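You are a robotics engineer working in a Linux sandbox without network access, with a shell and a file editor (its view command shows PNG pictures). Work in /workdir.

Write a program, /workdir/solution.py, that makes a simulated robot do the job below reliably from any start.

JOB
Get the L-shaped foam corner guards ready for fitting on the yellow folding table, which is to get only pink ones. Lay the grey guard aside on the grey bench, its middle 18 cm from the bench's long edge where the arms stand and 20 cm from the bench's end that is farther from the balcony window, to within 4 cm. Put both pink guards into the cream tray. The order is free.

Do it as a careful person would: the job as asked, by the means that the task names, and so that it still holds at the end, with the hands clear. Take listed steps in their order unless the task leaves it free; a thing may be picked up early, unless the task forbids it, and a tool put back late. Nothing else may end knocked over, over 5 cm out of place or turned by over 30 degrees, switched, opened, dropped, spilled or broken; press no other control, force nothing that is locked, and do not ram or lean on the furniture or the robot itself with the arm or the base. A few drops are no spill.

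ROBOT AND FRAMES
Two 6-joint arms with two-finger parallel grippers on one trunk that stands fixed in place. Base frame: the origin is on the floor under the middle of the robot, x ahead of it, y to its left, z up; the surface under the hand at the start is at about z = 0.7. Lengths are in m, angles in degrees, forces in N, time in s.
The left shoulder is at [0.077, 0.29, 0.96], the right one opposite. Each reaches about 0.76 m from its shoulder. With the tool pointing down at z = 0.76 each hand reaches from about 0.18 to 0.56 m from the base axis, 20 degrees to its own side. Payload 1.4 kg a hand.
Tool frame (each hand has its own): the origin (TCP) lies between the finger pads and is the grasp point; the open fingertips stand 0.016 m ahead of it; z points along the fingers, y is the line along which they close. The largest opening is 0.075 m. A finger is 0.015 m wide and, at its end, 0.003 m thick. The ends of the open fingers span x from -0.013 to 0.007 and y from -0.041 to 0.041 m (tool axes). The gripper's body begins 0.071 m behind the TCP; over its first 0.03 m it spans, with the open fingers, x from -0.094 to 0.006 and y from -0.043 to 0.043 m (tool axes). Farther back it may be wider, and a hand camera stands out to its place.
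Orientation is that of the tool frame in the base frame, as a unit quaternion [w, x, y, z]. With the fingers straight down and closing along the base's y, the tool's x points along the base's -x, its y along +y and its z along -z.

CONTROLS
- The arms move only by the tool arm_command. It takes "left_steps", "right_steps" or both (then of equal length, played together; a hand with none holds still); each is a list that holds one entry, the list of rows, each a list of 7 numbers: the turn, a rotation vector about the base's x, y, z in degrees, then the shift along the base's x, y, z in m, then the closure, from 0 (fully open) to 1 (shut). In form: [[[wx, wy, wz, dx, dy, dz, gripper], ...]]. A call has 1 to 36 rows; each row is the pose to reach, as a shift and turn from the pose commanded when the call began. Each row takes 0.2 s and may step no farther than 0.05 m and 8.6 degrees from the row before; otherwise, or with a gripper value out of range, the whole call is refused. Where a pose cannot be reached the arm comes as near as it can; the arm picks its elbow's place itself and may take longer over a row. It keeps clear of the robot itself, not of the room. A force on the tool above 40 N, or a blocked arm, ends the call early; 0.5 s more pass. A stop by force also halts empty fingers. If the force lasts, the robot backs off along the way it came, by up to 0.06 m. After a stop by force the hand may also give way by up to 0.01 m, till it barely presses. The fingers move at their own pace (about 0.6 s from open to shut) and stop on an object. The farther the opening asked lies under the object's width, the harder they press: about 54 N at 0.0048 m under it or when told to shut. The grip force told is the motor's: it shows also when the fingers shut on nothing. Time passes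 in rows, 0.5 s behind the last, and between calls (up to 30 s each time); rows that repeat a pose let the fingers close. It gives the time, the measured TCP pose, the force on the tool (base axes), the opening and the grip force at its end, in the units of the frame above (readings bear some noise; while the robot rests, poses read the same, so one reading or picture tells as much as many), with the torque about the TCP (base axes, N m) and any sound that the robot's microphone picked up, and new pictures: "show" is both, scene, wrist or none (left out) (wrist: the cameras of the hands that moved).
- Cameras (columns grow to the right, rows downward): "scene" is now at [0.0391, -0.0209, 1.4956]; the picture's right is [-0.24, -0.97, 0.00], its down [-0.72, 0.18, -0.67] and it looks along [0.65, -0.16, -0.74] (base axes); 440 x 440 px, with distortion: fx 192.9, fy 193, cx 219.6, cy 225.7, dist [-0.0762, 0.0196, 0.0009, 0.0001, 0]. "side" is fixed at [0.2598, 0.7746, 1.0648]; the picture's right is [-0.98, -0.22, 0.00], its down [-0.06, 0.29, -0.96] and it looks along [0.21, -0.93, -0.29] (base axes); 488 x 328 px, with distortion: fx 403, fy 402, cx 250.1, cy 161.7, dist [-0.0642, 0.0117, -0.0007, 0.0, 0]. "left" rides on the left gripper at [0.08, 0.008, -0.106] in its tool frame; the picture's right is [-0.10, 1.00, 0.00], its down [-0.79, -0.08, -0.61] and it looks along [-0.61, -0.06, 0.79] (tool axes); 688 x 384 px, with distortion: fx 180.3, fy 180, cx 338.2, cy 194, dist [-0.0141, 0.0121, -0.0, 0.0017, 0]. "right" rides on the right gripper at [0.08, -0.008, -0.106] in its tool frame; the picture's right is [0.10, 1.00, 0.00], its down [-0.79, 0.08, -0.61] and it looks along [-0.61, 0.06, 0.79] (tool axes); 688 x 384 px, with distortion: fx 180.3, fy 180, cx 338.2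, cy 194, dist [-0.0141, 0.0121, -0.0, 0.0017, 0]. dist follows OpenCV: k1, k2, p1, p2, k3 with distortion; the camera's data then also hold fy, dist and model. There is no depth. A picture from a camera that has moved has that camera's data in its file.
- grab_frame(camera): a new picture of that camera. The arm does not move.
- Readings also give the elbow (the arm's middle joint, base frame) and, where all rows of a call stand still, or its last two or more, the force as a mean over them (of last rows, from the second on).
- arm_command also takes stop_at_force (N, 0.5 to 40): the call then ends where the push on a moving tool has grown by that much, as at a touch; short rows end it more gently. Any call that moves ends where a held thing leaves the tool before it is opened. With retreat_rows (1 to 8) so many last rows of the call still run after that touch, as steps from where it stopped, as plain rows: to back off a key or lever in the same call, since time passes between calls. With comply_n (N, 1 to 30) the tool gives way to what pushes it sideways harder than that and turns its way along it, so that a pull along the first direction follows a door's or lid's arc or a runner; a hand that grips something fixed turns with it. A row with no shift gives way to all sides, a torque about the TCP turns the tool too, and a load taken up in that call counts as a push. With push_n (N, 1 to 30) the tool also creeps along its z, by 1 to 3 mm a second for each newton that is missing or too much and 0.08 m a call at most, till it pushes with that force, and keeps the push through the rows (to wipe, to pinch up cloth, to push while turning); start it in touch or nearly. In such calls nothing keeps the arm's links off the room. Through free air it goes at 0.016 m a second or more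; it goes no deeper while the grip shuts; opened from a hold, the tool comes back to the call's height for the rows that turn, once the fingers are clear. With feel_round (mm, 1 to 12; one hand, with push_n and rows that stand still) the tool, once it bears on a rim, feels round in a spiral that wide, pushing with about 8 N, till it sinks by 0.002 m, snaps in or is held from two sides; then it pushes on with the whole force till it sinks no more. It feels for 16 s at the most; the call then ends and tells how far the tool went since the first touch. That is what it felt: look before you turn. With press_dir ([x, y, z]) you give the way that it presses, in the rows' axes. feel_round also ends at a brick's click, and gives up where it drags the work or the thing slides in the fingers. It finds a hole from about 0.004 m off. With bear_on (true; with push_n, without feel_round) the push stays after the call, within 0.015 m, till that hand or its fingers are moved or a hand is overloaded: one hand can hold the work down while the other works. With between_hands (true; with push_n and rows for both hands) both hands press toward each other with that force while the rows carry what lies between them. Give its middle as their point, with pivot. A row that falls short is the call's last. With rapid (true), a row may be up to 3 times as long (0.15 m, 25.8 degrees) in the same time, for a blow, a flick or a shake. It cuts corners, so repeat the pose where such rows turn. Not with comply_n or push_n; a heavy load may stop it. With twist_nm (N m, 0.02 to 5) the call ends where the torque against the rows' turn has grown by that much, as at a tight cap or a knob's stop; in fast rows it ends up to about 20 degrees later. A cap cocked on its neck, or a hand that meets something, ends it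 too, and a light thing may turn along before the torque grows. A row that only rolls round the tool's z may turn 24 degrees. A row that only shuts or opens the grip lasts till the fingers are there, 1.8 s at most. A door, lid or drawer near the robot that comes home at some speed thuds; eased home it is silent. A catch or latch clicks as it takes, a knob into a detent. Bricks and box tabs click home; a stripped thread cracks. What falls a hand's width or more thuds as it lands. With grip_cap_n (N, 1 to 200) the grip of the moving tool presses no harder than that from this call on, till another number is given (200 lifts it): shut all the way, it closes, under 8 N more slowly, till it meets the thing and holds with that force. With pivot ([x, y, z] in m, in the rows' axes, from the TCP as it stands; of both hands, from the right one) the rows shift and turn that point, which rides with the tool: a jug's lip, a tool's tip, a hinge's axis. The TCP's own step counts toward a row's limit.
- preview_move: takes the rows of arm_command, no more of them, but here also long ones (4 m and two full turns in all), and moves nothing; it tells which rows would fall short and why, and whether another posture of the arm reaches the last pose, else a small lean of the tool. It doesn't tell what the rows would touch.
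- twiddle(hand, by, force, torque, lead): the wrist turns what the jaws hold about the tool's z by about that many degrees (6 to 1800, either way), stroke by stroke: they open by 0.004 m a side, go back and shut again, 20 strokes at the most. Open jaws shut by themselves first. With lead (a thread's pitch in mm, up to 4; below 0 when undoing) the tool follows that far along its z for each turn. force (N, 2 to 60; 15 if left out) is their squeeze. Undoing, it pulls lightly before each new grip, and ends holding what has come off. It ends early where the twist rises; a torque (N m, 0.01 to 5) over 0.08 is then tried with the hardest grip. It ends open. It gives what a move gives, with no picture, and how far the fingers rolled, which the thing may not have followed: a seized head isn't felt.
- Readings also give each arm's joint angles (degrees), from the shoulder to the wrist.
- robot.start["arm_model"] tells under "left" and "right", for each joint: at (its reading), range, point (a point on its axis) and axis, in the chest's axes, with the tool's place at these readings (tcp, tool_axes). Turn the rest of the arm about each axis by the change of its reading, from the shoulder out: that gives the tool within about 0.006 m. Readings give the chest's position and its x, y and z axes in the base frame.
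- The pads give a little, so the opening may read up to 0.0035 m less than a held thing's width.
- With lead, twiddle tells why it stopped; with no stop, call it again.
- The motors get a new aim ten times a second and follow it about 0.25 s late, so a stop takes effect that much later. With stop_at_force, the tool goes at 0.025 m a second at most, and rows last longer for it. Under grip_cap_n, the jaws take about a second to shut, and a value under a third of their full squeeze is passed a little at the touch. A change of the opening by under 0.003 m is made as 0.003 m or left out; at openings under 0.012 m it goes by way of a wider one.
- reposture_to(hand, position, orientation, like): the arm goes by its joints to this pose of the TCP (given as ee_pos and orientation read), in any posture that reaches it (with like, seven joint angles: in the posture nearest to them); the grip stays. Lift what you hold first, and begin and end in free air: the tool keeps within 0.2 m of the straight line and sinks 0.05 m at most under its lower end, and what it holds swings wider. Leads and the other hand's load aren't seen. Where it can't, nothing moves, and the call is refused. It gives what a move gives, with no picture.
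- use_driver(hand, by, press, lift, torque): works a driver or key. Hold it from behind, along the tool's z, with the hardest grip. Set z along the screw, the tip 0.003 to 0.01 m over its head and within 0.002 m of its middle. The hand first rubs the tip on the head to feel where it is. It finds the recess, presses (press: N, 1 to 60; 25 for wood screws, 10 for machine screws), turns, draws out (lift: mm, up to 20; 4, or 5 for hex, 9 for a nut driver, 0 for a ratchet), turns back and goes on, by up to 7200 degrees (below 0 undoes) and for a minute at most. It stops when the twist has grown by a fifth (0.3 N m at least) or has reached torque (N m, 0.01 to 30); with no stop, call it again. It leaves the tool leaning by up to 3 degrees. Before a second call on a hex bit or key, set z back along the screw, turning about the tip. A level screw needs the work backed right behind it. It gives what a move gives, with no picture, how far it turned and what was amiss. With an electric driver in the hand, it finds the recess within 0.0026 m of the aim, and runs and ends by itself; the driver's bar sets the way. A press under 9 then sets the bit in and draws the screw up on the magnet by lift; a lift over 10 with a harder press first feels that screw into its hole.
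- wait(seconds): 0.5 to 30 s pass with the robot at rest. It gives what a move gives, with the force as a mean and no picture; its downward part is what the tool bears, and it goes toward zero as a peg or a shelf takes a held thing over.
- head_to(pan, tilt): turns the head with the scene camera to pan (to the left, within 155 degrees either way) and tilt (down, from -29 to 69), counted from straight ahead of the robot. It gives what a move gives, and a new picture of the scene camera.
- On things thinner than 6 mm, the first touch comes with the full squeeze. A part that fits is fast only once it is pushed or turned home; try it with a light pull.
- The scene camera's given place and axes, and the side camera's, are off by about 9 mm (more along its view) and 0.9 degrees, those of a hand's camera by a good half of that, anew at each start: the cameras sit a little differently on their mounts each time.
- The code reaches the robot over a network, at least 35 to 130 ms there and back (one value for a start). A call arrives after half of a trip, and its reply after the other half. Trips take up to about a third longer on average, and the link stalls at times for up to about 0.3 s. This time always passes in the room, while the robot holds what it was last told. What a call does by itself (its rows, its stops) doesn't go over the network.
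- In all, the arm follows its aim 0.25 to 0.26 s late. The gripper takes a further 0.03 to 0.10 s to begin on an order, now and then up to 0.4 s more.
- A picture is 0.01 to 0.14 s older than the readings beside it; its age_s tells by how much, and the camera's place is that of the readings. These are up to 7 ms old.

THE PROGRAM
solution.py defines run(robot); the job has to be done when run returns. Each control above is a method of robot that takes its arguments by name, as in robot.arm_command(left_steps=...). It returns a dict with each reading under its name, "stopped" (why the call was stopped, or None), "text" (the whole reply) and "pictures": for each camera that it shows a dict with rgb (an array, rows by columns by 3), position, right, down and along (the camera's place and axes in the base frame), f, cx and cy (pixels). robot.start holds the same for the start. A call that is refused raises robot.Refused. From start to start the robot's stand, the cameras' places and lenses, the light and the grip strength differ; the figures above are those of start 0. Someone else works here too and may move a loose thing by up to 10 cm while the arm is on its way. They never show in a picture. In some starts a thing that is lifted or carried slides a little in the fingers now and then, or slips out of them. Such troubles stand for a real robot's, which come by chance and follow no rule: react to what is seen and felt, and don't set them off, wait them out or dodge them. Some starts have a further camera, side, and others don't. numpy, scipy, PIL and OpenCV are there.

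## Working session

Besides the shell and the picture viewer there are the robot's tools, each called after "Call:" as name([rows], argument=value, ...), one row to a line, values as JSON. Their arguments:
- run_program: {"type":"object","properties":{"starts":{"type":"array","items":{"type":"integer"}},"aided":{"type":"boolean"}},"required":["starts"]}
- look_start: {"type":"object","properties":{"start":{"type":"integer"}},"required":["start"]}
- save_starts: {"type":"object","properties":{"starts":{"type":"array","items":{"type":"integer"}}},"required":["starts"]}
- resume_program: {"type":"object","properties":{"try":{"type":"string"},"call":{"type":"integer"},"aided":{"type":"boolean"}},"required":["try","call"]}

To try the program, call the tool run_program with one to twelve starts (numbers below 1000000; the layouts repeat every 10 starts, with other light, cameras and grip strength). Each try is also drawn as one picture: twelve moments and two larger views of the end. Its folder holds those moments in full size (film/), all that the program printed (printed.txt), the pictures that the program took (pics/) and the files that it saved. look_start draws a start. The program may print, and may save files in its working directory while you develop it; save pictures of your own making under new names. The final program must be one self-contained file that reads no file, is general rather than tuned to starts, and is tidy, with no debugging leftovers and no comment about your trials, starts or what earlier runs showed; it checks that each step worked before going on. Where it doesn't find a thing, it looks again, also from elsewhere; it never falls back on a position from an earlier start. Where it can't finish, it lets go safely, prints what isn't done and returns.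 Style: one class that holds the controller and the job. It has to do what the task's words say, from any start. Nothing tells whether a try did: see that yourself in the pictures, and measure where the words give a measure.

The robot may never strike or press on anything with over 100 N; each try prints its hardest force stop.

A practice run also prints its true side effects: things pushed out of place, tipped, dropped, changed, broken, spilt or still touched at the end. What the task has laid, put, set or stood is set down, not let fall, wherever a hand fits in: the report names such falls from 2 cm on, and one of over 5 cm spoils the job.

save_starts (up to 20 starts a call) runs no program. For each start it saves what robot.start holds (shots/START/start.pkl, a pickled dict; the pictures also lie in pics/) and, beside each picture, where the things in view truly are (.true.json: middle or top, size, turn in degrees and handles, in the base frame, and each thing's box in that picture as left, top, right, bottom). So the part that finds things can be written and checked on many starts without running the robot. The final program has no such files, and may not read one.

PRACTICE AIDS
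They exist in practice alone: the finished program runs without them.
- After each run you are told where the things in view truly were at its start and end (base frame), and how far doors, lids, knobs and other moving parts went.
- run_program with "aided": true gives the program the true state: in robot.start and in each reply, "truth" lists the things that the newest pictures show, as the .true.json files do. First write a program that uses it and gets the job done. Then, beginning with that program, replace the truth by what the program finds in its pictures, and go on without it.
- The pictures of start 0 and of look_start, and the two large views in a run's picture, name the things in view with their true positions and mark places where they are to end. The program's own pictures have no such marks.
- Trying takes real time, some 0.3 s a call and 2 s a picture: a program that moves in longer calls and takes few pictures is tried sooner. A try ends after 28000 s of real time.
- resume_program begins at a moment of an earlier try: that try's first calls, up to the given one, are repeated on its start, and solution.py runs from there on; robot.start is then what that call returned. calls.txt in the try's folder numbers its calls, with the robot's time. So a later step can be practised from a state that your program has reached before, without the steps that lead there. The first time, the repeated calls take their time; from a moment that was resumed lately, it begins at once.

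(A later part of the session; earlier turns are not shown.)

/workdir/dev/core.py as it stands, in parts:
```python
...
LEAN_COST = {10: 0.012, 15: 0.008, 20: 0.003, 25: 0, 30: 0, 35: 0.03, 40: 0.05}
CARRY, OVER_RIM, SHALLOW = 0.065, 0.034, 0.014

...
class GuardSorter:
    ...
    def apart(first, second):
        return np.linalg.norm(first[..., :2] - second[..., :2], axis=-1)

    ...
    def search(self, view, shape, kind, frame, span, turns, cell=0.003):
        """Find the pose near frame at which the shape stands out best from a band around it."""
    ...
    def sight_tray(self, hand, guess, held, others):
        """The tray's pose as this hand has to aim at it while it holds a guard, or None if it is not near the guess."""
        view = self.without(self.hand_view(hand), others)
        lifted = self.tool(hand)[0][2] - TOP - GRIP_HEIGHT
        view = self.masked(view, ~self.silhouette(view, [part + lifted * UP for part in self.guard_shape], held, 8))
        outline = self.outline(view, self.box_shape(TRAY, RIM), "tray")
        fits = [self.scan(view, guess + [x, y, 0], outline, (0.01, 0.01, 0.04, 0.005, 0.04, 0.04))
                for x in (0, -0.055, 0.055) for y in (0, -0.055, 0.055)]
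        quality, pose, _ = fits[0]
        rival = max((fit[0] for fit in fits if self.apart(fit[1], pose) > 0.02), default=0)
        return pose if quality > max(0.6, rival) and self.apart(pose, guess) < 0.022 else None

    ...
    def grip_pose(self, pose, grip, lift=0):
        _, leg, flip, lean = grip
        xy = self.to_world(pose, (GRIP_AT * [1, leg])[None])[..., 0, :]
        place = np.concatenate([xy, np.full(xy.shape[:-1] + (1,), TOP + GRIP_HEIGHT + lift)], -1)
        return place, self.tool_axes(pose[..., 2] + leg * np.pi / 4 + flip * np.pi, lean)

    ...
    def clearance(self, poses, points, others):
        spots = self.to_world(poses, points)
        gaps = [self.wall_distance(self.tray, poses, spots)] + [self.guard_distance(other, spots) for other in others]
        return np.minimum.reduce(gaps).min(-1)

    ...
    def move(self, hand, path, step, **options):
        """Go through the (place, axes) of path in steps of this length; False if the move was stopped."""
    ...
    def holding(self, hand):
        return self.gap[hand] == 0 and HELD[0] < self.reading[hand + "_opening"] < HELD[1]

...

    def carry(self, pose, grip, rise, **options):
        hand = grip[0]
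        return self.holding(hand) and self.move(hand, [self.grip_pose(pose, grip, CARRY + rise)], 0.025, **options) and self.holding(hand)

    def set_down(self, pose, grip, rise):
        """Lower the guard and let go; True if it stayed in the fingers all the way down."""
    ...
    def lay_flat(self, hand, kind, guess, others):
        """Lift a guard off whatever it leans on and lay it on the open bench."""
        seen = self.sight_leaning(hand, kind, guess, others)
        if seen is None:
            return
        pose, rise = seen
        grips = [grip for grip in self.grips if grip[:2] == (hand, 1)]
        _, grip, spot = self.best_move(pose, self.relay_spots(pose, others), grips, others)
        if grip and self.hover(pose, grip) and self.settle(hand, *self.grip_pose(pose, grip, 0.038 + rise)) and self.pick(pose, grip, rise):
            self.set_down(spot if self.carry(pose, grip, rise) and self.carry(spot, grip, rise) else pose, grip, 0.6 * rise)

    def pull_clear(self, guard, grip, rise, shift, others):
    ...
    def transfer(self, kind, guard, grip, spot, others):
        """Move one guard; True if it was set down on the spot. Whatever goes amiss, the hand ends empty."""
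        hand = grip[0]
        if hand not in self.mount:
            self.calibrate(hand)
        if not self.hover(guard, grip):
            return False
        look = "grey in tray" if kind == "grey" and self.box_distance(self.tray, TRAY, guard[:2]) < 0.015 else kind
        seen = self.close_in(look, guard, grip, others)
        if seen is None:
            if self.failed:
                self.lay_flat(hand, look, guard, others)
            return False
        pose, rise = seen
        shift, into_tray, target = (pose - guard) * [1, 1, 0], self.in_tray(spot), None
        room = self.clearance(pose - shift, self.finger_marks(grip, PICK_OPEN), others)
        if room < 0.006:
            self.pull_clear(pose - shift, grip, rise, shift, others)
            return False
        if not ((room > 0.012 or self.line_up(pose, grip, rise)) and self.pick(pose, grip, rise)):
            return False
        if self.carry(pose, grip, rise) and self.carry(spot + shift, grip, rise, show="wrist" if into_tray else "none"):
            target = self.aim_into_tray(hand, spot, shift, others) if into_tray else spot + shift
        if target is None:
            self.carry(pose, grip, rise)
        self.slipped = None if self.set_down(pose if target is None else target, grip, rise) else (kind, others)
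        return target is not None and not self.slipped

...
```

View /workdir/runs/018_start9/film.png

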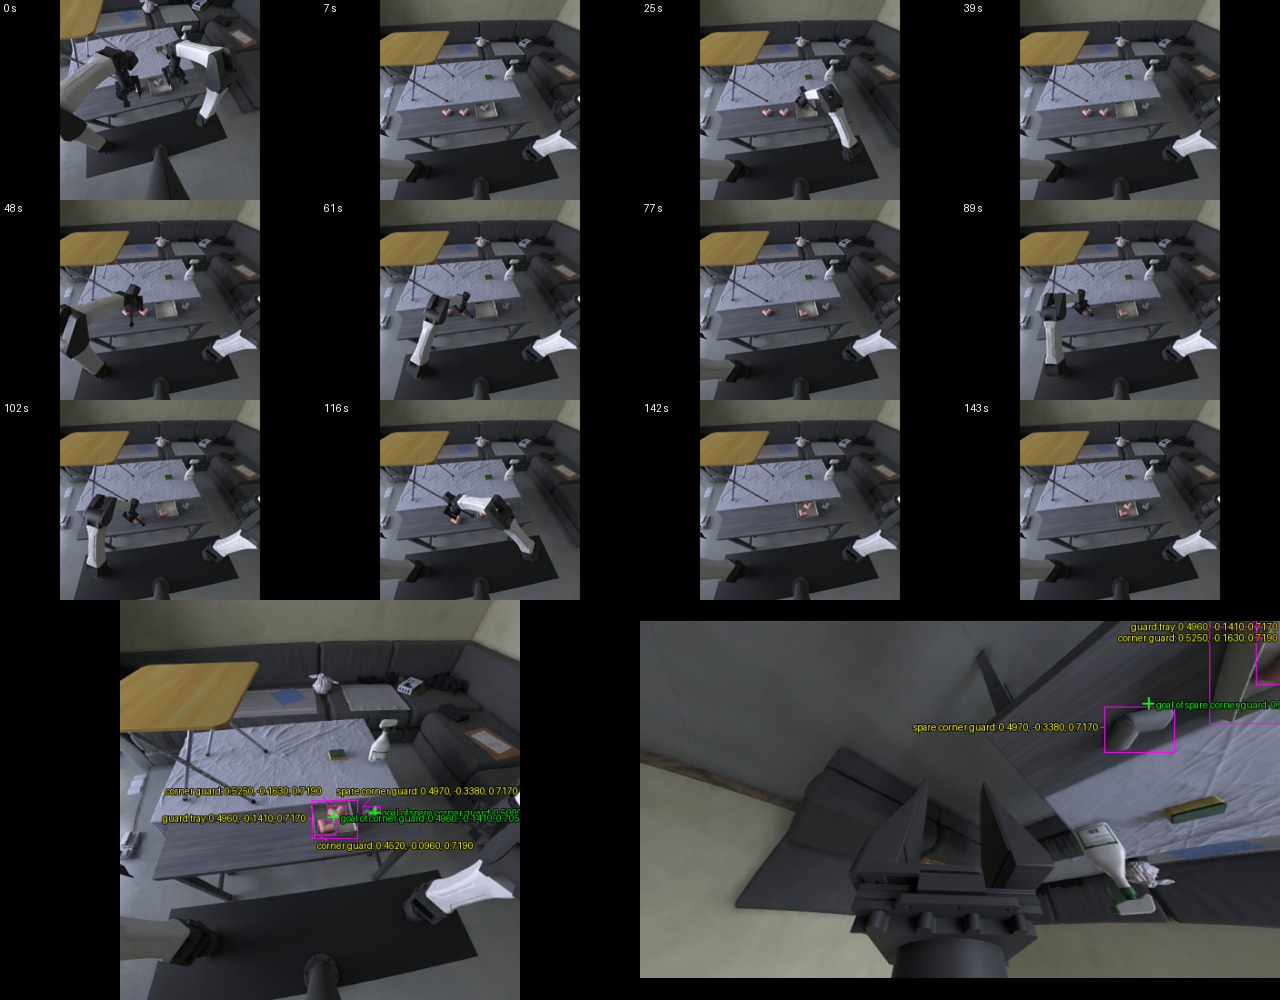

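```bash
cd /workdir && python3 -c "
from PIL import Image
ims=[Image.open(f'runs/018_start9/pics/{n}.png').convert('RGB') for n in ('009_right','029_left','036_left','071_right')]
W=Image.new('RGB',(688*2,384*2))
for i,m in enumerate(ims): W.paste(m,((i%2)*688,(i//2)*384))
W.save('/tmp/a.png')"; ls runs/018_start9/film; cat runs/018_start9/calls.txt | head -50
```

```text
00_0s.png
01_7s.png
02_25s.png
03_39s.png
04_48s.png
05_61s.png
06_77s.png
07_89s.png
08_102s.png
09_116s.png
10_142s.png
11_143s.png
1 3.0 s arm_command
2 5.5 s arm_command
3 6.8 s head_to
4 12.5 s arm_command
5 14.8 s arm_command
6 16.0 s arm_command
7 17.9 s arm_command
8 19.8 s arm_command
9 20.8 s arm_command
10 24.8 s arm_command
11 26.3 s arm_command
12 28.9 s arm_command
13 30.1 s arm_command
14 31.6 s arm_command
15 33.0 s arm_command
16 34.6 s arm_command
17 38.7 s arm_command
18 39.8 s head_to
19 48.3 s arm_command
20 51.0 s arm_command
21 52.2 s arm_command
22 54.3 s arm_command
23 56.2 s arm_command
24 57.1 s arm_command
25 61.1 s arm_command
26 62.5 s arm_command
27 64.8 s arm_command
28 67.6 s arm_command
29 69.0 s arm_command
30 70.4 s arm_command
31 72.1 s arm_command
32 76.3 s arm_command
33 77.3 s head_to
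34 84.2 s arm_command
35 85.4 s arm_command
36 87.5 s arm_command
37 89.5 s arm_command
38 90.4 s arm_command
39 94.3 s arm_command
40 95.7 s arm_command
41 97.6 s arm_command
42 98.8 s arm_command
43 100.3 s arm_command
44 101.7 s arm_command
45 103.3 s arm_command
46 106.4 s arm_command
47 107.5 s head_to
48 115.6 s arm_command
49 116.7 s arm_command
50 119.0 s arm_command
```

View /tmp/a.png

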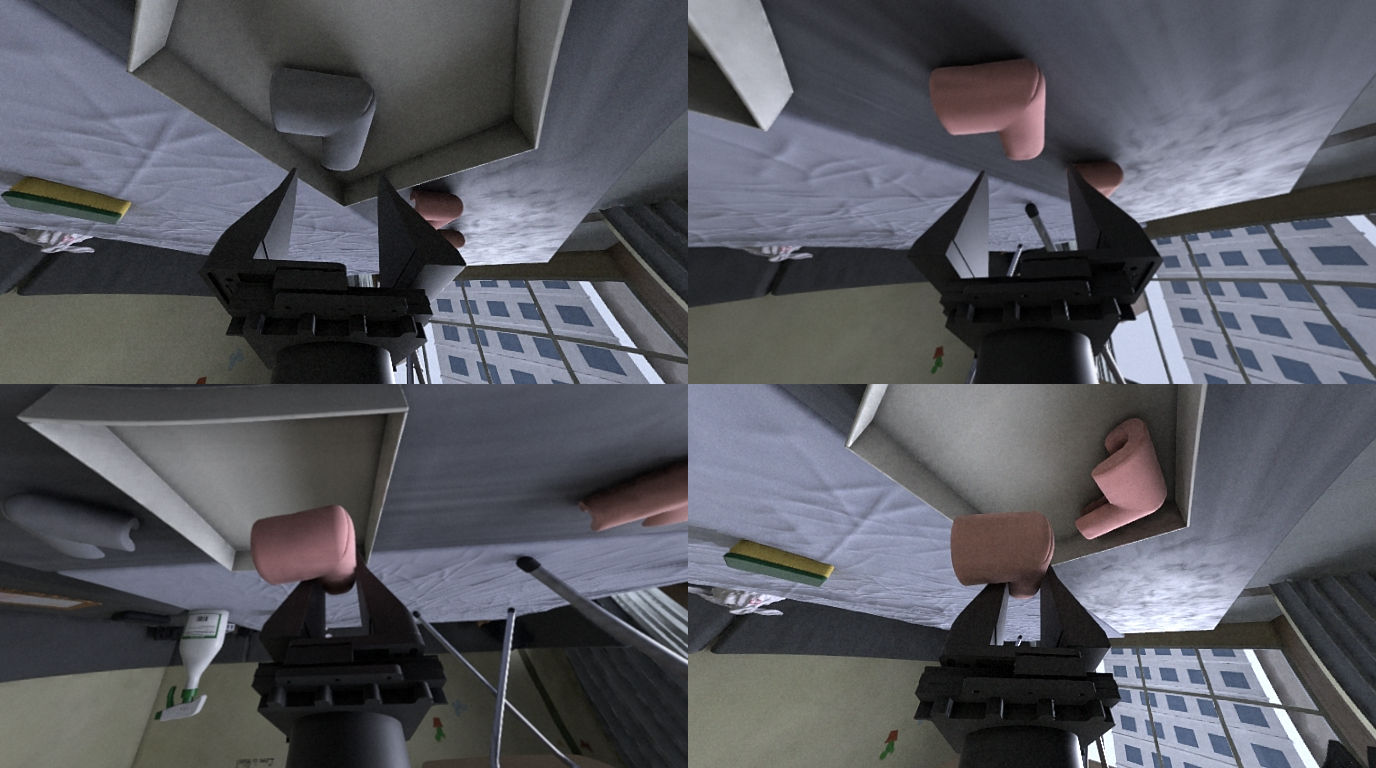

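```bash
cd /workdir && cat > dev/t35.py <<'E'
import glob, re, sys, numpy as np
for d in sorted(glob.glob('runs/0*_start*')):
    n = int(d[5:8])
    if n < int(sys.argv[1]) or n in (11,13,14,15,16,17): continue
    try: L = open(d + '/debug.txt').read().split('\n')
    except Exception: continue
    prev = None; mv = None; out = []
    for l in L:
        if 'next_move' in l: mv = l.strip()[12:]
        m = re.search(r'truth guard tray \[(.*?)\] (\S+)', l)
        if m:
            p = np.array([float(x) for x in m.group(1).split(',')])
            if prev is not None and np.abs(p - prev).max() > 0.0015: out.append(f'   {np.round((p-prev)*1000)[:2]} {mv}')
            prev = p
    print(d); print('\n'.join(out)) if out else None
E
python3 dev/t35.py 8
```

```text
runs/008_start0
runs/009_start1
runs/009_start10
runs/009_start11
   [ 2. -1.] (grey, [0.5759 -0.0768 1.4], (right, 1, 0, 0.524), [0.5627 -0.2969 0.5])
runs/009_start12
   [4. 5.] (grey, [0.5148 -0.1152 -0.3], (right, -1, 0, 0.175), [0.5019 -0.3310 0.3])
runs/009_start2
   [2. 3.] (grey, [0.5098 -0.1217 0.9], (right, -1, 0, 0.175), [0.4932 -0.3393 -0.3])
   [-9.  3.] (pink, [0.4155 0.0595 13.4], (right, -1, 0, 0.262), [0.5129 -0.1511 -0.1])
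runs/009_start3
runs/009_start4
runs/009_start5
runs/009_start6
   [ 2. -2.] (grey, [0.5182 -0.0672 -0.4], (right, 1, 0, 0.349), [0.5032 -0.2848 -0.1])
   [9. 0.] (pink, [0.5102 0.2842 0.2], (left, -1, 0, 0.349), [0.4558 -0.0339 314.6])
runs/009_start7
runs/009_start8
   [-6.  0.] (pink, [0.4925 0.0741 -0.1], (left, -1, 0, 0.524), [0.4589 -0.0770 315.4])
runs/009_start9
runs/010_start13
   [-2.  1.] (pink, [0.4387 0.1059 3.2], (right, 1, 0, 0.524), [0.5165 -0.1023 0.3])
runs/010_start14
runs/010_start15
runs/010_start16
   [ 9. -1.] (pink, [0.4962 0.1220 0.6], (left, -1, 0, 0.349), [0.4619 -0.0276 314.5])
runs/010_start17
runs/010_start18
   [-4.  1.] (pink, [0.4966 0.0760 1.4], (left, -1, 0, 0.524), [0.4588 -0.0753 313.4])
runs/010_start19
runs/010_start20
   [3. 2.] (grey, [0.5090 -0.0793 1.9], (right, -1, 0, 0.262), [0.4959 -0.3009 0.5])
runs/010_start21
runs/010_start22
runs/010_start23
runs/010_start24
runs/012_start0
runs/012_start1
runs/012_start2
runs/018_start0
runs/018_start1
   [ 3. -2.] (grey, [0.5708 -0.0858 2.4], (right, 1, 0, 30), [0.5566 -0.3074 0.2])
runs/018_start2
runs/018_start5
runs/018_start7
runs/018_start9
   [ 6. -4.] (grey, [0.5087 -0.1251 1.1], (right, 1, 0, 25), [0.4951 -0.3430 0.1])
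   [ 0. -7.] (pink, [0.4879 0.0757 0.7], (left, 1, 0, 30), [0.4492 -0.0882 314.1])
```

Call:
run_program(starts=[100,101,102,103,104,105,106,107,108,109,110,111], aided=false)

```text
start 100: the program ran to its end; ended at 146 s after 60 calls; force stops 0; side effects: none; picture: runs/019_start100/film.png
truly, at the start (base frame, m): spare corner guard middle [0.512, -0.08, 0.719], turned -90.0 degrees; grey bench top [0.465, 0.105, 0.7], turned -90.0 degrees; corner guard middle [0.492, 0.12, 0.717], turned -90.0 degrees; guard tray middle [0.49, -0.08, 0.717], turned -90.0 degrees; corner guard middle [0.512, 0.28, 0.717], turned -90.0 degrees
truly, at the end (base frame, m): spare corner guard middle [0.499, -0.314, 0.717], turned -94.0 degrees; grey bench top [0.465, 0.105, 0.7], turned -90.0 degrees; corner guard middle [0.447, -0.04, 0.719], turned -43.0 degrees; guard tray middle [0.491, -0.09, 0.717], turned -90.0 degrees; corner guard middle [0.508, -0.122, 0.719], turned -121.0 degrees
truly, parts that move: spray bottle trigger turns from 0 (shut) to 20 (open) degrees: -0 at the start, -0 to -0 on the way, -0 at the end; inner table legs turns from 0 (shut) to 60 (open) degrees: -0 at the start, -0 to -0 on the way, -0 at the end
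Done: the grey guard lies aside and both pink guards are in the tray.

start 101: the program ran to its end; ended at 147 s after 60 calls; force stops 0; side effects: none; picture: runs/019_start101/film.png
truly, at the start (base frame, m): spare corner guard middle [0.562, -0.08, 0.719], turned -90.0 degrees; grey bench top [0.515, 0.105, 0.7], turned -90.0 degrees; corner guard middle [0.542, 0.12, 0.717], turned -90.0 degrees; guard tray middle [0.54, -0.08, 0.717], turned -90.0 degrees; corner guard middle [0.562, 0.28, 0.717], turned -90.0 degrees
truly, at the end (base frame, m): spare corner guard middle [0.545, -0.294, 0.717], turned -89.0 degrees; grey bench top [0.515, 0.105, 0.7], turned -90.0 degrees; corner guard middle [0.496, -0.044, 0.719], turned -133.0 degrees; guard tray middle [0.54, -0.08, 0.717], turned -90.0 degrees; corner guard middle [0.561, -0.114, 0.719], turned -45.0 degrees
Done: the grey guard lies aside and both pink guards are in the tray.

start 102: the program ran to its end; ended at 146 s after 60 calls; force stops 0; side effects: none; picture: runs/019_start102/film.png
truly, at the start (base frame, m): spare corner guard middle [0.512, -0.13, 0.719], turned -90.0 degrees; grey bench top [0.465, 0.055, 0.7], turned -90.0 degrees; corner guard middle [0.492, 0.07, 0.717], turned -90.0 degrees; guard tray middle [0.49, -0.13, 0.717], turned -90.0 degrees; corner guard middle [0.512, 0.23, 0.717], turned -90.0 degrees
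truly, at the end (base frame, m): spare corner guard middle [0.505, -0.356, 0.717], turned -85.0 degrees; grey bench top [0.465, 0.055, 0.7], turned -90.0 degrees; corner guard middle [0.46, -0.092, 0.719], turned -109.0 degrees; guard tray middle [0.495, -0.128, 0.717], turned -90.0 degrees; corner guard middle [0.526, -0.158, 0.719], turned -88.0 degrees
truly, parts that move: spray bottle trigger turns from 0 (shut) to 20 (open) degrees: -0 at the start, -0 to -0 on the way, -0 at the end; inner table legs turns from 0 (shut) to 60 (open) degrees: -0 at the start, -0 to -0 on the way, -0 at the end
Done: the grey guard lies aside and both pink guards are in the tray.

start 103: the program ran to its end; ended at 174 s after 70 calls; force stops 0; side effects: none; picture: runs/019_start103/film.png
truly, at the start (base frame, m): spare corner guard middle [0.512, -0.08, 0.719], turned -90.0 degrees; grey bench top [0.465, 0.105, 0.7], turned -90.0 degrees; corner guard middle [0.492, 0.12, 0.717], turned -90.0 degrees; guard tray middle [0.49, -0.08, 0.717], turned -90.0 degrees; corner guard middle [0.512, 0.28, 0.717], turned -90.0 degrees
truly, at the end (base frame, m): spare corner guard middle [0.497, -0.3, 0.717], turned -62.0 degrees; grey bench top [0.465, 0.105, 0.7], turned -90.0 degrees; corner guard middle [0.454, -0.041, 0.719], turned -48.0 degrees; guard tray middle [0.494, -0.082, 0.717], turned -91.0 degrees; corner guard middle [0.526, -0.114, 0.719], turned -133.0 degrees
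truly, parts that move: spray bottle trigger turns from 0 (shut) to 20 (open) degrees: -0 at the start, -0 to -0 on the way, -0 at the end
Done: the grey guard lies aside and both pink guards are in the tray.

start 104: the program ran to its end; ended at 145 s after 60 calls; force stops 0; side effects: none; picture: runs/019_start104/film.png
truly, at the start (base frame, m): spare corner guard middle [0.562, -0.08, 0.719], turned -90.0 degrees; grey bench top [0.515, 0.105, 0.7], turned -90.0 degrees; corner guard middle [0.542, 0.12, 0.717], turned -90.0 degrees; guard tray middle [0.54, -0.08, 0.717], turned -90.0 degrees; corner guard middle [0.562, 0.28, 0.717], turned -90.0 degrees
truly, at the end (base frame, m): spare corner guard middle [0.552, -0.303, 0.717], turned -87.0 degrees; grey bench top [0.515, 0.105, 0.7], turned -90.0 degrees; corner guard middle [0.499, -0.042, 0.719], turned -132.0 degrees; guard tray middle [0.54, -0.08, 0.717], turned -90.0 degrees; corner guard middle [0.553, -0.106, 0.719], turned -53.0 degrees
truly, parts that move: spray bottle trigger turns from 0 (shut) to 20 (open) degrees: -0 at the start, -0 to -0 on the way, -0 at the end
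Done: the grey guard lies aside and both pink guards are in the tray.

start 105: the program ran to its end; ended at 184 s after 74 calls; force stops 0; side effects: none; picture: runs/019_start105/film.png
truly, at the start (base frame, m): spare corner guard middle [0.512, -0.13, 0.719], turned -90.0 degrees; grey bench top [0.465, 0.055, 0.7], turned -90.0 degrees; corner guard middle [0.492, 0.07, 0.717], turned -90.0 degrees; guard tray middle [0.49, -0.13, 0.717], turned -90.0 degrees; corner guard middle [0.512, 0.23, 0.717], turned -90.0 degrees
truly, at the end (base frame, m): spare corner guard middle [0.499, -0.332, 0.717], turned -84.0 degrees; grey bench top [0.465, 0.055, 0.7], turned -90.0 degrees; corner guard middle [0.462, -0.077, 0.719], turned -138.0 degrees; guard tray middle [0.495, -0.127, 0.717], turned -88.0 degrees; corner guard middle [0.503, -0.165, 0.719], turned -3.0 degrees
truly, parts that move: inner table legs turns from 0 (shut) to 60 (open) degrees: -0 at the start, -0 to -0 on the way, -0 at the end
Done: the grey guard lies aside and both pink guards are in the tray.

start 106: the program ran to its end; ended at 145 s after 58 calls; force stops 0; side effects: none; picture: runs/019_start106/film.png
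truly, at the start (base frame, m): spare corner guard middle [0.512, -0.08, 0.719], turned -90.0 degrees; grey bench top [0.465, 0.105, 0.7], turned -90.0 degrees; corner guard middle [0.492, 0.12, 0.717], turned -90.0 degrees; guard tray middle [0.49, -0.08, 0.717], turned -90.0 degrees; corner guard middle [0.512, 0.28, 0.717], turned -90.0 degrees
truly, at the end (base frame, m): spare corner guard middle [0.498, -0.305, 0.717], turned -84.0 degrees; grey bench top [0.465, 0.105, 0.7], turned -90.0 degrees; corner guard middle [0.449, -0.035, 0.719], turned -47.0 degrees; guard tray middle [0.49, -0.08, 0.717], turned -90.0 degrees; corner guard middle [0.52, -0.11, 0.719], turned -89.0 degrees
truly, parts that move: spray bottle trigger turns from 0 (shut) to 20 (open) degrees: -0 at the start, -0 to -0 on the way, -0 at the end; inner table legs turns from 0 (shut) to 60 (open) degrees: -0 at the start, -0 to -0 on the way, -0 at the end
Done: the grey guard lies aside and both pink guards are in the tray.

start 107: the program ran to its end; ended at 148 s after 60 calls; force stops 0; side effects: none; picture: runs/019_start107/film.png
truly, at the start (base frame, m): spare corner guard middle [0.562, -0.08, 0.719], turned -90.0 degrees; grey bench top [0.515, 0.105, 0.7], turned -90.0 degrees; corner guard middle [0.542, 0.12, 0.717], turned -90.0 degrees; guard tray middle [0.54, -0.08, 0.717], turned -90.0 degrees; corner guard middle [0.562, 0.28, 0.717], turned -90.0 degrees
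truly, at the end (base frame, m): spare corner guard middle [0.551, -0.305, 0.717], turned -87.0 degrees; grey bench top [0.515, 0.105, 0.7], turned -90.0 degrees; corner guard middle [0.499, -0.042, 0.719], turned -132.0 degrees; guard tray middle [0.54, -0.079, 0.717], turned -90.0 degrees; corner guard middle [0.568, -0.101, 0.719], turned -89.0 degrees
truly, parts that move: spray bottle trigger turns from 0 (shut) to 20 (open) degrees: -0 at the start, -0 to -0 on the way, -0 at the end; inner table legs turns from 0 (shut) to 60 (open) degrees: -0 at the start, -0 to -0 on the way, -0 at the end
Done: the grey guard lies aside and both pink guards are in the tray.

start 108: the program ran to its end; ended at 150 s after 61 calls; force stops 0; side effects: none; picture: runs/019_start108/film.png
truly, at the start (base frame, m): spare corner guard middle [0.512, -0.13, 0.719], turned -90.0 degrees; grey bench top [0.465, 0.055, 0.7], turned -90.0 degrees; corner guard middle [0.492, 0.07, 0.717], turned -90.0 degrees; guard tray middle [0.49, -0.13, 0.717], turned -90.0 degrees; corner guard middle [0.512, 0.23, 0.717], turned -90.0 degrees
truly, at the end (base frame, m): spare corner guard middle [0.496, -0.343, 0.717], turned -93.0 degrees; grey bench top [0.465, 0.055, 0.7], turned -90.0 degrees; corner guard middle [0.46, -0.081, 0.719], turned -139.0 degrees; guard tray middle [0.489, -0.13, 0.717], turned -90.0 degrees; corner guard middle [0.517, -0.151, 0.719], turned -89.0 degrees
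truly, parts that move: spray bottle trigger turns from 0 (shut) to 20 (open) degrees: -0 at the start, -0 to -0 on the way, -0 at the end; inner table legs turns from 0 (shut) to 60 (open) degrees: -0 at the start, -0 to -0 on the way, -0 at the end
Done: the grey guard lies aside and both pink guards are in the tray.

start 109: the program ran to its end; ended at 146 s after 61 calls; force stops 0; side effects: none; picture: runs/019_start109/film.png
truly, at the start (base frame, m): spare corner guard middle [0.512, -0.13, 0.719], turned -90.0 degrees; grey bench top [0.465, 0.055, 0.7], turned -90.0 degrees; corner guard middle [0.492, 0.07, 0.717], turned -90.0 degrees; guard tray middle [0.49, -0.13, 0.717], turned -90.0 degrees; corner guard middle [0.512, 0.23, 0.717], turned -90.0 degrees
truly, at the end (base frame, m): spare corner guard middle [0.499, -0.341, 0.717], turned -82.0 degrees; grey bench top [0.465, 0.055, 0.7], turned -90.0 degrees; corner guard middle [0.454, -0.092, 0.719], turned -129.0 degrees; guard tray middle [0.495, -0.133, 0.717], turned -91.0 degrees; corner guard middle [0.525, -0.156, 0.719], turned -88.0 degrees
truly, parts that move: inner table legs turns from 0 (shut) to 60 (open) degrees: -0 at the start, -0 to -0 on the way, -0 at the end
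Done: the grey guard lies aside and both pink guards are in the tray.

start 110: the program ran to its end; ended at 142 s after 59 calls; force stops 0; side effects: none; picture: runs/019_start110/film.png
truly, at the start (base frame, m): spare corner guard middle [0.512, -0.08, 0.719], turned -90.0 degrees; grey bench top [0.465, 0.105, 0.7], turned -90.0 degrees; corner guard middle [0.492, 0.12, 0.717], turned -90.0 degrees; guard tray middle [0.49, -0.08, 0.717], turned -90.0 degrees; corner guard middle [0.512, 0.28, 0.717], turned -90.0 degrees
truly, at the end (base frame, m): spare corner guard middle [0.503, -0.31, 0.717], turned -93.0 degrees; grey bench top [0.465, 0.105, 0.7], turned -90.0 degrees; corner guard middle [0.446, -0.037, 0.719], turned -44.0 degrees; guard tray middle [0.49, -0.08, 0.717], turned -90.0 degrees; corner guard middle [0.519, -0.104, 0.719], turned -90.0 degrees
truly, parts that move: spray bottle trigger turns from 0 (shut) to 20 (open) degrees: -0 at the start, -0 to -0 on the way, -0 at the end; inner table legs turns from 0 (shut) to 60 (open) degrees: -0 at the start, -0 to -0 on the way, -0 at the end
Done: the grey guard lies aside and both pink guards are in the tray.

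start 111: the program ran to its end; ended at 148 s after 59 calls; force stops 0; side effects: none; picture: runs/019_start111/film.png
truly, at the start (base frame, m): spare corner guard middle [0.562, -0.08, 0.719], turned -90.0 degrees; grey bench top [0.515, 0.105, 0.7], turned -90.0 degrees; corner guard middle [0.542, 0.12, 0.717], turned -90.0 degrees; guard tray middle [0.54, -0.08, 0.717], turned -90.0 degrees; corner guard middle [0.562, 0.28, 0.717], turned -90.0 degrees
truly, at the end (base frame, m): spare corner guard middle [0.545, -0.294, 0.717], turned -88.0 degrees; grey bench top [0.515, 0.105, 0.7], turned -90.0 degrees; corner guard middle [0.496, -0.043, 0.719], turned -131.0 degrees; guard tray middle [0.54, -0.08, 0.717], turned -90.0 degrees; corner guard middle [0.567, -0.097, 0.719], turned -89.0 degrees
truly, parts that move: inner table legs turns from 0 (shut) to 60 (open) degrees: -0 at the start, -0 to -0 on the way, -0 at the end
Done: the grey guard lies aside and both pink guards are in the tray.
```

```bash
cd /workdir && cat > dev/brief.sh <<'E'
#!/bin/bash
# brief.sh DIR FROM TO : condensed debug log
awk -v a=${2:-0} -v b=${3:-999} '/^ *[0-9]+ +[0-9.]+ /{n=$1} n>=a && n<=b' $1/debug.txt | grep -v -e "> scan" -e "> spot" -e "park/survey" | cut -c1-210
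E
chmod +x dev/brief.sh; for s in 103 105; do echo == $s; grep -e next_move -e "> transfer" -e TEXT -e pull_clear -e "> pick" runs/019_start$s/debug.txt | cut -c1-200; done
```

```text
== 103
      > next_move (grey, [0.5095 -0.0815 1.8], (right, 1, 0, 25), [0.4968 -0.3026 0.4])
      > pick True aim [ 0.5215 -0.0532  0.7264]
     TEXT ['stopped in row 8 (right hand): the held thing left the tool; the commanded pose is now the measured one']
      > transfer slipped True
      > next_move (grey, [0.4670 -0.2122 207.0], (right, 1, 1, 25), [0.4984 -0.2999 210.4])
      > pick True aim [ 0.4658 -0.2424  0.7164]
      > transfer slipped False
      > next_move (pink, [0.4880 0.1197 0.3], (left, -1, 0, 25), [0.4469 -0.0460 44.8])
      > pick True aim [0.5024 0.0972 0.7204]
      > transfer slipped False
      > next_move (pink, [0.5083 0.2810 0.7], (left, -1, 0, 25), [0.4151 0.1035 30.4])
      > pick True aim [0.5215 0.2552 0.7199]
     TEXT ['stopped in row 9 (left hand): the held thing left the tool; the commanded pose is now the measured one']
      > transfer slipped True
      > next_move (pink, [0.3687 0.1485 149.6], (right, 1, 1, 25), [0.5228 -0.1194 134.7])
      > pick True aim [0.3478 0.137  0.7211]
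      > transfer slipped False
      > next_move None
== 105
      > next_move (grey, [0.5204 -0.1282 0.7], (right, 1, 0, 30), [0.5043 -0.3441 -0.5])
      > pick True aim [ 0.5198 -0.0972  0.7311]
      > transfer slipped False
      > next_move (pink, [0.4943 0.0761 -1.1], (left, -1, 0, 30), [0.4573 -0.0736 314.7])
      > pick True aim [0.5013 0.0402 0.7258]
      > transfer slipped False
      > next_move (pink, [0.5140 0.2309 -0.3], (left, 1, 0, 25), [0.4183 0.1184 -0.5])
      > pick True aim [0.5252 0.2524 0.7237]
     TEXT ['stopped in row 6 (left hand): the held thing left the tool; the commanded pose is now the measured one']
      > transfer slipped True
      > next_move (pink, [0.4204 0.1350 245.1], (right, -1, 1, 25), [0.4967 -0.1677 269.8])
      > pick True aim [0.3803 0.1603 0.7257]
      > transfer slipped False
      > next_move (pink, [0.4132 0.1618 248.4], (right, -1, 1, 30), [0.4900 -0.1449 269.7])
      > pick True aim [0.3791 0.1606 0.7254]
      > transfer slipped False
      > next_move None
```

```bash
cd /workdir && awk '/^ *[0-9]+ +[0-9.]+ /{n=$1} n>=36 && n<=72' runs/019_start105/debug.txt | grep -v -e "park/survey" | cut -c1-190; echo; dev/brief.sh runs/019_start103 9 28
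```

```text
 36   90.2 close_in/transfer     left   [0.5267 0.2539 0.7624] [-5.1, 1.9, 1.1] 0.0661 0.0 
      > scan (0.740, [0.5159 0.2266 3.0], rise 1.7)
      > scan (0.532, [0.5154 0.2265 2.6], rise -0.9)
      > sight_guard guess [0.5159 0.2279 2.6] -> ([0.5159 0.2266 3.0], 0.002)
 37   92.2 pick/transfer         left   [0.5305 0.2526 0.7283] [1.6, -0.2, 1.2] 0.0661 0.0 
 38   93.1 pick/transfer         left   [0.5248 0.2532 0.7217] [1.0, -1.1, 1.6] 0.0661 0.1 
 39   97.2 set_gap/pick          left   [0.5231 0.2529 0.7194] [-6.7, 1.6, 1.6] 0.0268 7.4 
      > pick True aim [0.5252 0.2524 0.7237]
 40   98.6 carry/transfer        left   [0.5225 0.254  0.782 ] [2.0, 0.1, -2.3] 0.0247 4.5 
 41  100.7 carry/transfer        left   [0.4468 0.1578 0.7863] [-1.7, 1.1, 0.1] 0.0 17.1 stopped in row 6 (left hand): the held thing left the tool; the commanded pose is now the measured on
     TEXT ['stopped in row 6 (left hand): the held thing left the tool; the commanded pose is now the measured one']
 42  102.3 set_gap/let_go        left   [0.4468 0.1584 0.7862] [-0.6, 0.5, 0.5] 0.0457 0.0 
      > transfer slipped True
 45  107.5 head_to {'pan': -8, 'tilt': 55}
      > spot tray (0.792, [0.4868 -0.1327 -0.2])
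      > spot pink (0.719, [0.4574 -0.0842 312.7])
      > spot pink (0.695, [0.4204 0.1350 245.1])
      > spot grey in tray (0.256, [0.4241 -0.1034 262.3])
      > spot grey (0.707, [0.4958 -0.3346 6.9])
      > survey bench [0.4645 0.0548 -0.5] tray [0.4868 -0.1327 -0.2] grey [0.4958 -0.3346 6.9] pinks ([0.4574 -0.0842 312.7], [0.4204 0.1350 245.1]) offset [-9. -6.  0.]
      > next_move (pink, [0.4204 0.1350 245.1], (right, -1, 1, 25), [0.4967 -0.1677 269.8])
 46  115.1 hover/transfer        right  [0.3636 0.0955 0.8462] [-3.9, -5.1, -0.7] 0.0661 0.1 
 47  116.3 hover/transfer        right  [0.3806 0.1187 0.8067] [-3.4, -5.9, 0.5] 0.0661 0.1 
      > scan (0.657, [0.4113 0.1555 244.4], rise 11.0)
      > scan (0.673, [0.4142 0.1574 240.5], rise 3.8)
      > sight_guard guess [0.4204 0.1350 245.1] -> ([0.4142 0.1574 240.5], -0.000)
 48  118.7 close_in/transfer     right  [0.3906 0.1631 0.7614] [-4.0, -7.0, 0.1] 0.0661 0.0 
      > scan (0.498, [0.4112 0.1609 243.8], rise -7.7)
      > scan (0.698, [0.4075 0.1579 242.1], rise 7.7)
      > sight_guard guess [0.4142 0.1574 240.5] -> ([0.4075 0.1579 242.1], 0.004)
 49  120.6 pick/transfer         right  [0.3809 0.1605 0.7284] [4.2, 6.7, 2.2] 0.0659 0.0 
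 50  124.5 set_gap/pick          right  [0.38   0.1612 0.7278] [-0.8, -0.2, 0.8] 0.0281 10.7 
      > pick True aim [0.3803 0.1603 0.7257]
 51  125.8 carry/transfer        right  [0.3797 0.1578 0.7814] [0.2, -1.2, -2.1] 0.0256 4.0 
 52  129.4 carry/transfer        right  [ 0.4581 -0.156   0.7877] [4.3, 0.2, -1.5] 0.0245 5.0 
      > scan (0.927, [0.4889 -0.1274 -2.9], rise 5.8)
      > scan (0.681, [0.4859 -0.1744 -3.0], rise 4.5)
      > scan (0.575, [0.4961 -0.0747 -3.2], rise -3.5)
      > scan (0.580, [0.4527 -0.1261 -2.6], rise 2.5)
      > scan (0.376, [0.4226 -0.1308 -3.2], rise 5.2)
      > scan (0.410, [0.4183 -0.0734 -1.2], rise -3.5)
      > scan (0.900, [0.4967 -0.1273 -2.5], rise 5.6)
      > scan (0.688, [0.5271 -0.1286 -1.9], rise -1.1)
      > scan (0.478, [0.5045 -0.0600 -3.5], rise -8.3)
      > sight_tray guess [0.4739 -0.1099 -0.2] -> None
 53  134.6 carry/transfer        right  [0.3816 0.162  0.7971] [-6.4, -9.8, 0.3] 0.0232 6.1 
 54  135.9 set_down/transfer     right  [0.381  0.1616 0.7697] [0.4, -0.1, 2.7] 0.0232 6.3 
 55  137.8 set_down/transfer     right  [0.3808 0.1612 0.7294] [-0.8, -0.7, 2.4] 0.0218 5.3 
 56  139.2 set_gap/let_go        right  [0.3812 0.1604 0.7275] [0.9, 1.0, 3.8] 0.0457 0.1 
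      > transfer slipped False
 59  146.2 head_to {'pan': -8, 'tilt': 55}
      > spot tray (0.795, [0.4801 -0.1099 -0.3])
      > spot pink (0.710, [0.4521 -0.0618 311.4])
      > spot pink (0.690, [0.4132 0.1618 248.4])
      > spot grey in tray (0.212, [0.4881 -0.0220 228.4])
      > spot grey (0.707, [0.4896 -0.3120 6.3])
      > survey bench [0.4581 0.0777 -0.6] tray [0.4801 -0.1099 -0.3] grey [0.4896 -0.3120 6.3] pinks ([0.4521 -0.0618 311.4], [0.4132 0.1618 248.4]) offset [-15.  16.   0.]
      > next_move (pink, [0.4132 0.1618 248.4], (right, -1, 1, 30), [0.4900 -0.1449 269.7])
 60  153.7 hover/transfer        right  [0.3566 0.1194 0.8463] [-2.1, -5.6, -0.5] 0.0659 0.1 
 61  154.9 hover/transfer        right  [0.3749 0.1458 0.808 ] [-2.2, -4.0, 1.0] 0.0659 0.1 
      > scan (0.606, [0.4097 0.1630 246.6], rise 9.4)
      > scan (0.623, [0.4099 0.1601 244.6], rise 6.3)
      > sight_guard guess [0.4132 0.1618 248.4] -> ([0.4099 0.1601 244.6], 0.002)
 62  157.0 close_in/transfer     right  [0.3816 0.1593 0.761 ] [-2.9, -5.6, 1.0] 0.0659 0.0 
      > scan (0.521, [0.4154 0.1626 245.1], rise 1.7)
      > scan (0.697, [0.4064 0.1600 245.9], rise 7.4)
      > sight_guard guess [0.4099 0.1601 244.6] -> ([0.4064 0.1600 245.9], 0.003)
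 63  158.8 pick/transfer         right  [0.3825 0.1646 0.7315] [0.6, -0.6, 3.1] 0.0659 0.0 
 64  159.8 pick/transfer         right  [0.3818 0.1641 0.7292] [2.4, 4.2, 3.8] 0.0657 0.1 
 65  164.1 set_gap/pick          right  [0.3808 0.166  0.7283] [-3.7, -5.9, 3.6] 0.0274 9.4 
      > pick True aim [0.3791 0.1606 0.7254]
 66  166.2 carry/transfer        right  [0.377  0.1575 0.7818] [-0.5, -1.6, -1.5] 0.0238 5.5 
 67  169.9 carry/transfer        right  [ 0.4577 -0.1574  0.7867] [3.0, 1.6, -3.5] 0.0238 4.7 
      > scan (0.891, [0.4885 -0.1272 -3.0], rise 5.4)
      > scan (0.621, [0.4856 -0.1773 -3.0], rise 5.1)
      > scan (0.550, [0.4996 -0.0692 -3.1], rise -3.6)
      > scan (0.547, [0.4499 -0.1261 -2.6], rise 1.3)
      > scan (0.410, [0.4202 -0.1326 -1.2], rise 6.5)
      > scan (0.455, [0.4180 -0.0670 -1.1], rise -6.0)
      > scan (0.912, [0.4981 -0.1232 -3.1], rise -2.0)
      > scan (0.466, [0.4991 -0.1336 2.9], rise -1.7)
      > scan (0.520, [0.5020 -0.0711 -3.7], rise -1.4)
      > sight_tray guess [0.4733 -0.1117 -0.3] -> [0.4885 -0.1272 -3.0]
 68  172.7 set_down/transfer     right  [ 0.4699 -0.1715  0.7736] [-2.5, 0.1, 2.0] 0.0238 5.1 
 69  174.8 set_down/transfer     right  [ 0.4781 -0.1706  0.7306] [-2.3, -0.4, 4.0] 0.0225 6.7 
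 70  175.8 set_down/transfer     right  [ 0.4782 -0.1695  0.7287] [2.1, -0.1, 4.2] 0.0221 4.0 
 71  177.1 set_gap/let_go        right  [ 0.4728 -0.1709  0.7253] [-1.6, 0.2, 2.4] 0.0463 0.1 
      > transfer slipped False

  9   21.3 pick/transfer         right  [ 0.5208 -0.0539  0.722 ] [4.6, 2.1, 0.7] 0.066 0.3 
 10   25.2 set_gap/pick          right  [ 0.5196 -0.0524  0.7216] [0.2, 0.0, -0.1] 0.0282 4.3 
      > pick True aim [ 0.5215 -0.0532  0.7264]
 11   27.1 carry/transfer        right  [ 0.5189 -0.0536  0.7839] [0.9, 0.8, -0.5] 0.0248 5.5 
 12   29.8 carry/transfer        right  [ 0.5077 -0.2438  0.7862] [-2.7, 0.2, -1.3] 0.0 40.2 stopped in row 8 (right hand): the held thing left the tool; the commanded pose is now the measured one
     TEXT ['stopped in row 8 (right hand): the held thing left the tool; the commanded pose is now the measured one']
 13   31.3 set_gap/let_go        right  [ 0.5076 -0.2436  0.7861] [-0.4, 0.9, -0.3] 0.0463 0.1 
      > transfer slipped True
 16   37.6 head_to {'pan': -8, 'tilt': 55}
      > survey bench [0.4607 0.1048 0.4] tray [0.4903 -0.0821 -0.5] grey [0.4670 -0.2122 207.0] pinks ([0.4879 0.1202 0.9], [0.5076 0.2810 1.0]) offset [2. 2. 0.]
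      > next_move (grey, [0.4670 -0.2122 207.0], (right, 1, 1, 25), [0.4984 -0.2999 210.4])
 17   45.3 hover/transfer        right  [ 0.4179 -0.2494  0.843 ] [-5.5, -0.2, -0.5] 0.0663 0.0 
 18   46.5 hover/transfer        right  [ 0.4467 -0.2455  0.8036] [-6.7, 0.6, 0.6] 0.0663 0.1 
      > sight_guard guess [0.4670 -0.2122 207.0] -> ([0.4628 -0.2165 207.5], -0.006)
 19   48.7 close_in/transfer     right  [ 0.4646 -0.243   0.7546] [-3.2, -0.6, 1.3] 0.0663 0.1 
      > sight_guard guess [0.4628 -0.2165 207.5] -> ([0.4634 -0.2152 207.8], -0.006)
 20   50.6 pick/transfer         right  [ 0.4663 -0.2424  0.7174] [-4.5, -0.7, 2.5] 0.0663 0.3 
 21   54.6 set_gap/pick          right  [ 0.4686 -0.2415  0.718 ] [-4.2, 1.2, 2.8] 0.0281 8.2 
      > pick True aim [ 0.4658 -0.2424  0.7164]
 22   56.5 carry/transfer        right  [ 0.4617 -0.2421  0.7743] [4.5, -0.5, -3.1] 0.0249 4.3 
 23   58.1 carry/transfer        right  [ 0.4992 -0.3301  0.7838] [-4.6, 1.6, 1.1] 0.0239 5.2 
 24   59.3 set_down/transfer     right  [ 0.5006 -0.3303  0.7592] [-0.1, 0.1, 1.9] 0.0239 5.0 
 25   61.2 set_down/transfer     right  [ 0.5    -0.3306  0.7197] [4.0, -0.6, 2.4] 0.0226 5.3 
 26   62.5 set_gap/let_go        right  [ 0.4988 -0.3301  0.7175] [-0.1, 0.3, 3.0] 0.0455 0.0 
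      > transfer slipped False
```

```bash
cd /workdir && cp dev/core.py dev/core_v3.py && python3 - <<'E'
s = open('dev/core.py').read()
def rep(a, b):
    global s
    assert s.count(a) == 1, (s.count(a), a)
    s = s.replace(a, b)
rep("CARRY, OVER_RIM, SHALLOW = 0.065, 0.034, 0.014", "CARRY, CARRY_LOW, OVER_RIM, SHALLOW = 0.065, 0.035, 0.034, 0.014")
rep("self.apart(pose, guess) < 0.022 else None", "self.apart(pose, guess) < 0.03 else None")
rep('''    def carry(self, pose, grip, rise, **options):
        hand = grip[0]
        return self.holding(hand) and self.move(hand, [self.grip_pose(pose, grip, CARRY + rise)], 0.025, **options) and self.holding(hand)
''', '''    def carry(self, pose, grip, lift, **options):
        hand = grip[0]
        return self.holding(hand) and self.move(hand, [self.grip_pose(pose, grip, lift)], 0.025, **options) and self.holding(hand)
''')
rep('''            self.set_down(spot if self.carry(pose, grip, rise) and self.carry(spot, grip, rise) else pose, grip, 0.6 * rise)
''', '''            carried = self.carry(pose, grip, CARRY + rise) and self.carry(spot, grip, CARRY + rise)
            self.set_down(spot if carried else pose, grip, 0.6 * rise)
''')
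rep('''        if self.carry(pose, grip, rise) and self.carry(spot + shift, grip, rise, show="wrist" if into_tray else "none"):
''', '''        open_way = not into_tray and self.clearance(np.linspace(guard, spot, 30), self.guard_outline, others).min() > 0.025
        lift = rise + (CARRY_LOW if open_way else CARRY)
        if self.carry(pose, grip, lift) and self.carry(spot + shift, grip, lift, show="wrist" if into_tray else "none"):
''')
rep('''            self.carry(pose, grip, rise)
        self.slipped''', '''            self.carry(pose, grip, lift)
        self.slipped''')
open('dev/core.py', 'w').write(s)
E
cat dev/core.py dev/wrap.py > solution.py; grep -h -e "next_move" runs/019_start10[1478]/debug.txt | cut -c1-140
```

```text
      > next_move (grey, [0.5530 -0.0744 -2.6], (right, 1, 0, 30), [0.5359 -0.2922 -0.5])
      > next_move (pink, [0.5440 0.1280 -0.5], (left, 1, 0, 30), [0.4971 -0.0329 314.3])
      > next_move (pink, [0.5602 0.2799 0.2], (left, -1, 0, 25), [0.4632 0.0855 59.5])
      > next_move (pink, [0.4699 0.0876 60.3], (right, -1, 0, 30), [0.5559 -0.1178 44.2])
      > next_move None
      > next_move (grey, [0.5673 -0.0747 1.8], (right, 1, 0, 30), [0.5557 -0.2953 0.6])
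      > next_move (pink, [0.5417 0.1172 -0.2], (left, 1, 0, 30), [0.4991 -0.0428 315.6])
      > next_move (pink, [0.5641 0.2789 -1.2], (left, -1, 0, 25), [0.4564 0.0861 30.6])
      > next_move (pink, [0.4566 0.0879 27.9], (right, 1, 0, 30), [0.5530 -0.1123 30.9])
      > next_move None
      > next_move (grey, [0.5588 -0.0724 1.3], (right, 1, 0, 30), [0.5459 -0.2961 0.6])
      > next_move (pink, [0.5424 0.1214 2.0], (left, 1, 0, 30), [0.4997 -0.0396 315.4])
      > next_move (pink, [0.5643 0.2829 -0.1], (left, 1, 0, 25), [0.4566 0.1009 0.6])
      > next_move (pink, [0.4673 0.0932 1.4], (right, 1, 0, 30), [0.5712 -0.1022 0.8])
      > next_move None
      > next_move (grey, [0.5138 -0.1319 -0.4], (right, -1, 0, 30), [0.4973 -0.3500 -0.3])
      > next_move (pink, [0.4939 0.0748 0.7], (left, -1, 0, 30), [0.4584 -0.0758 314.4])
      > next_move (pink, [0.5104 0.2281 1.0], (left, 1, 0, 25), [0.4309 0.1137 -0.3])
      > next_move (pink, [0.4388 0.1191 1.6], (right, 1, 0, 30), [0.5151 -0.1532 -0.4])
      > next_move None
```

```bash
cd /workdir && sed -i 's/self.guard_outline, others).min() > 0.025$/self.guard_outline, others).min() > 0.015/' dev/core.py && grep -n "open_way" dev/core.py && cat dev/core.py dev/wrap.py > solution.py
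```

```text
794:        open_way = not into_tray and self.clearance(np.linspace(guard, spot, 30), self.guard_outline, others).min() > 0.015
795:        lift = rise + (CARRY_LOW if open_way else CARRY)
```

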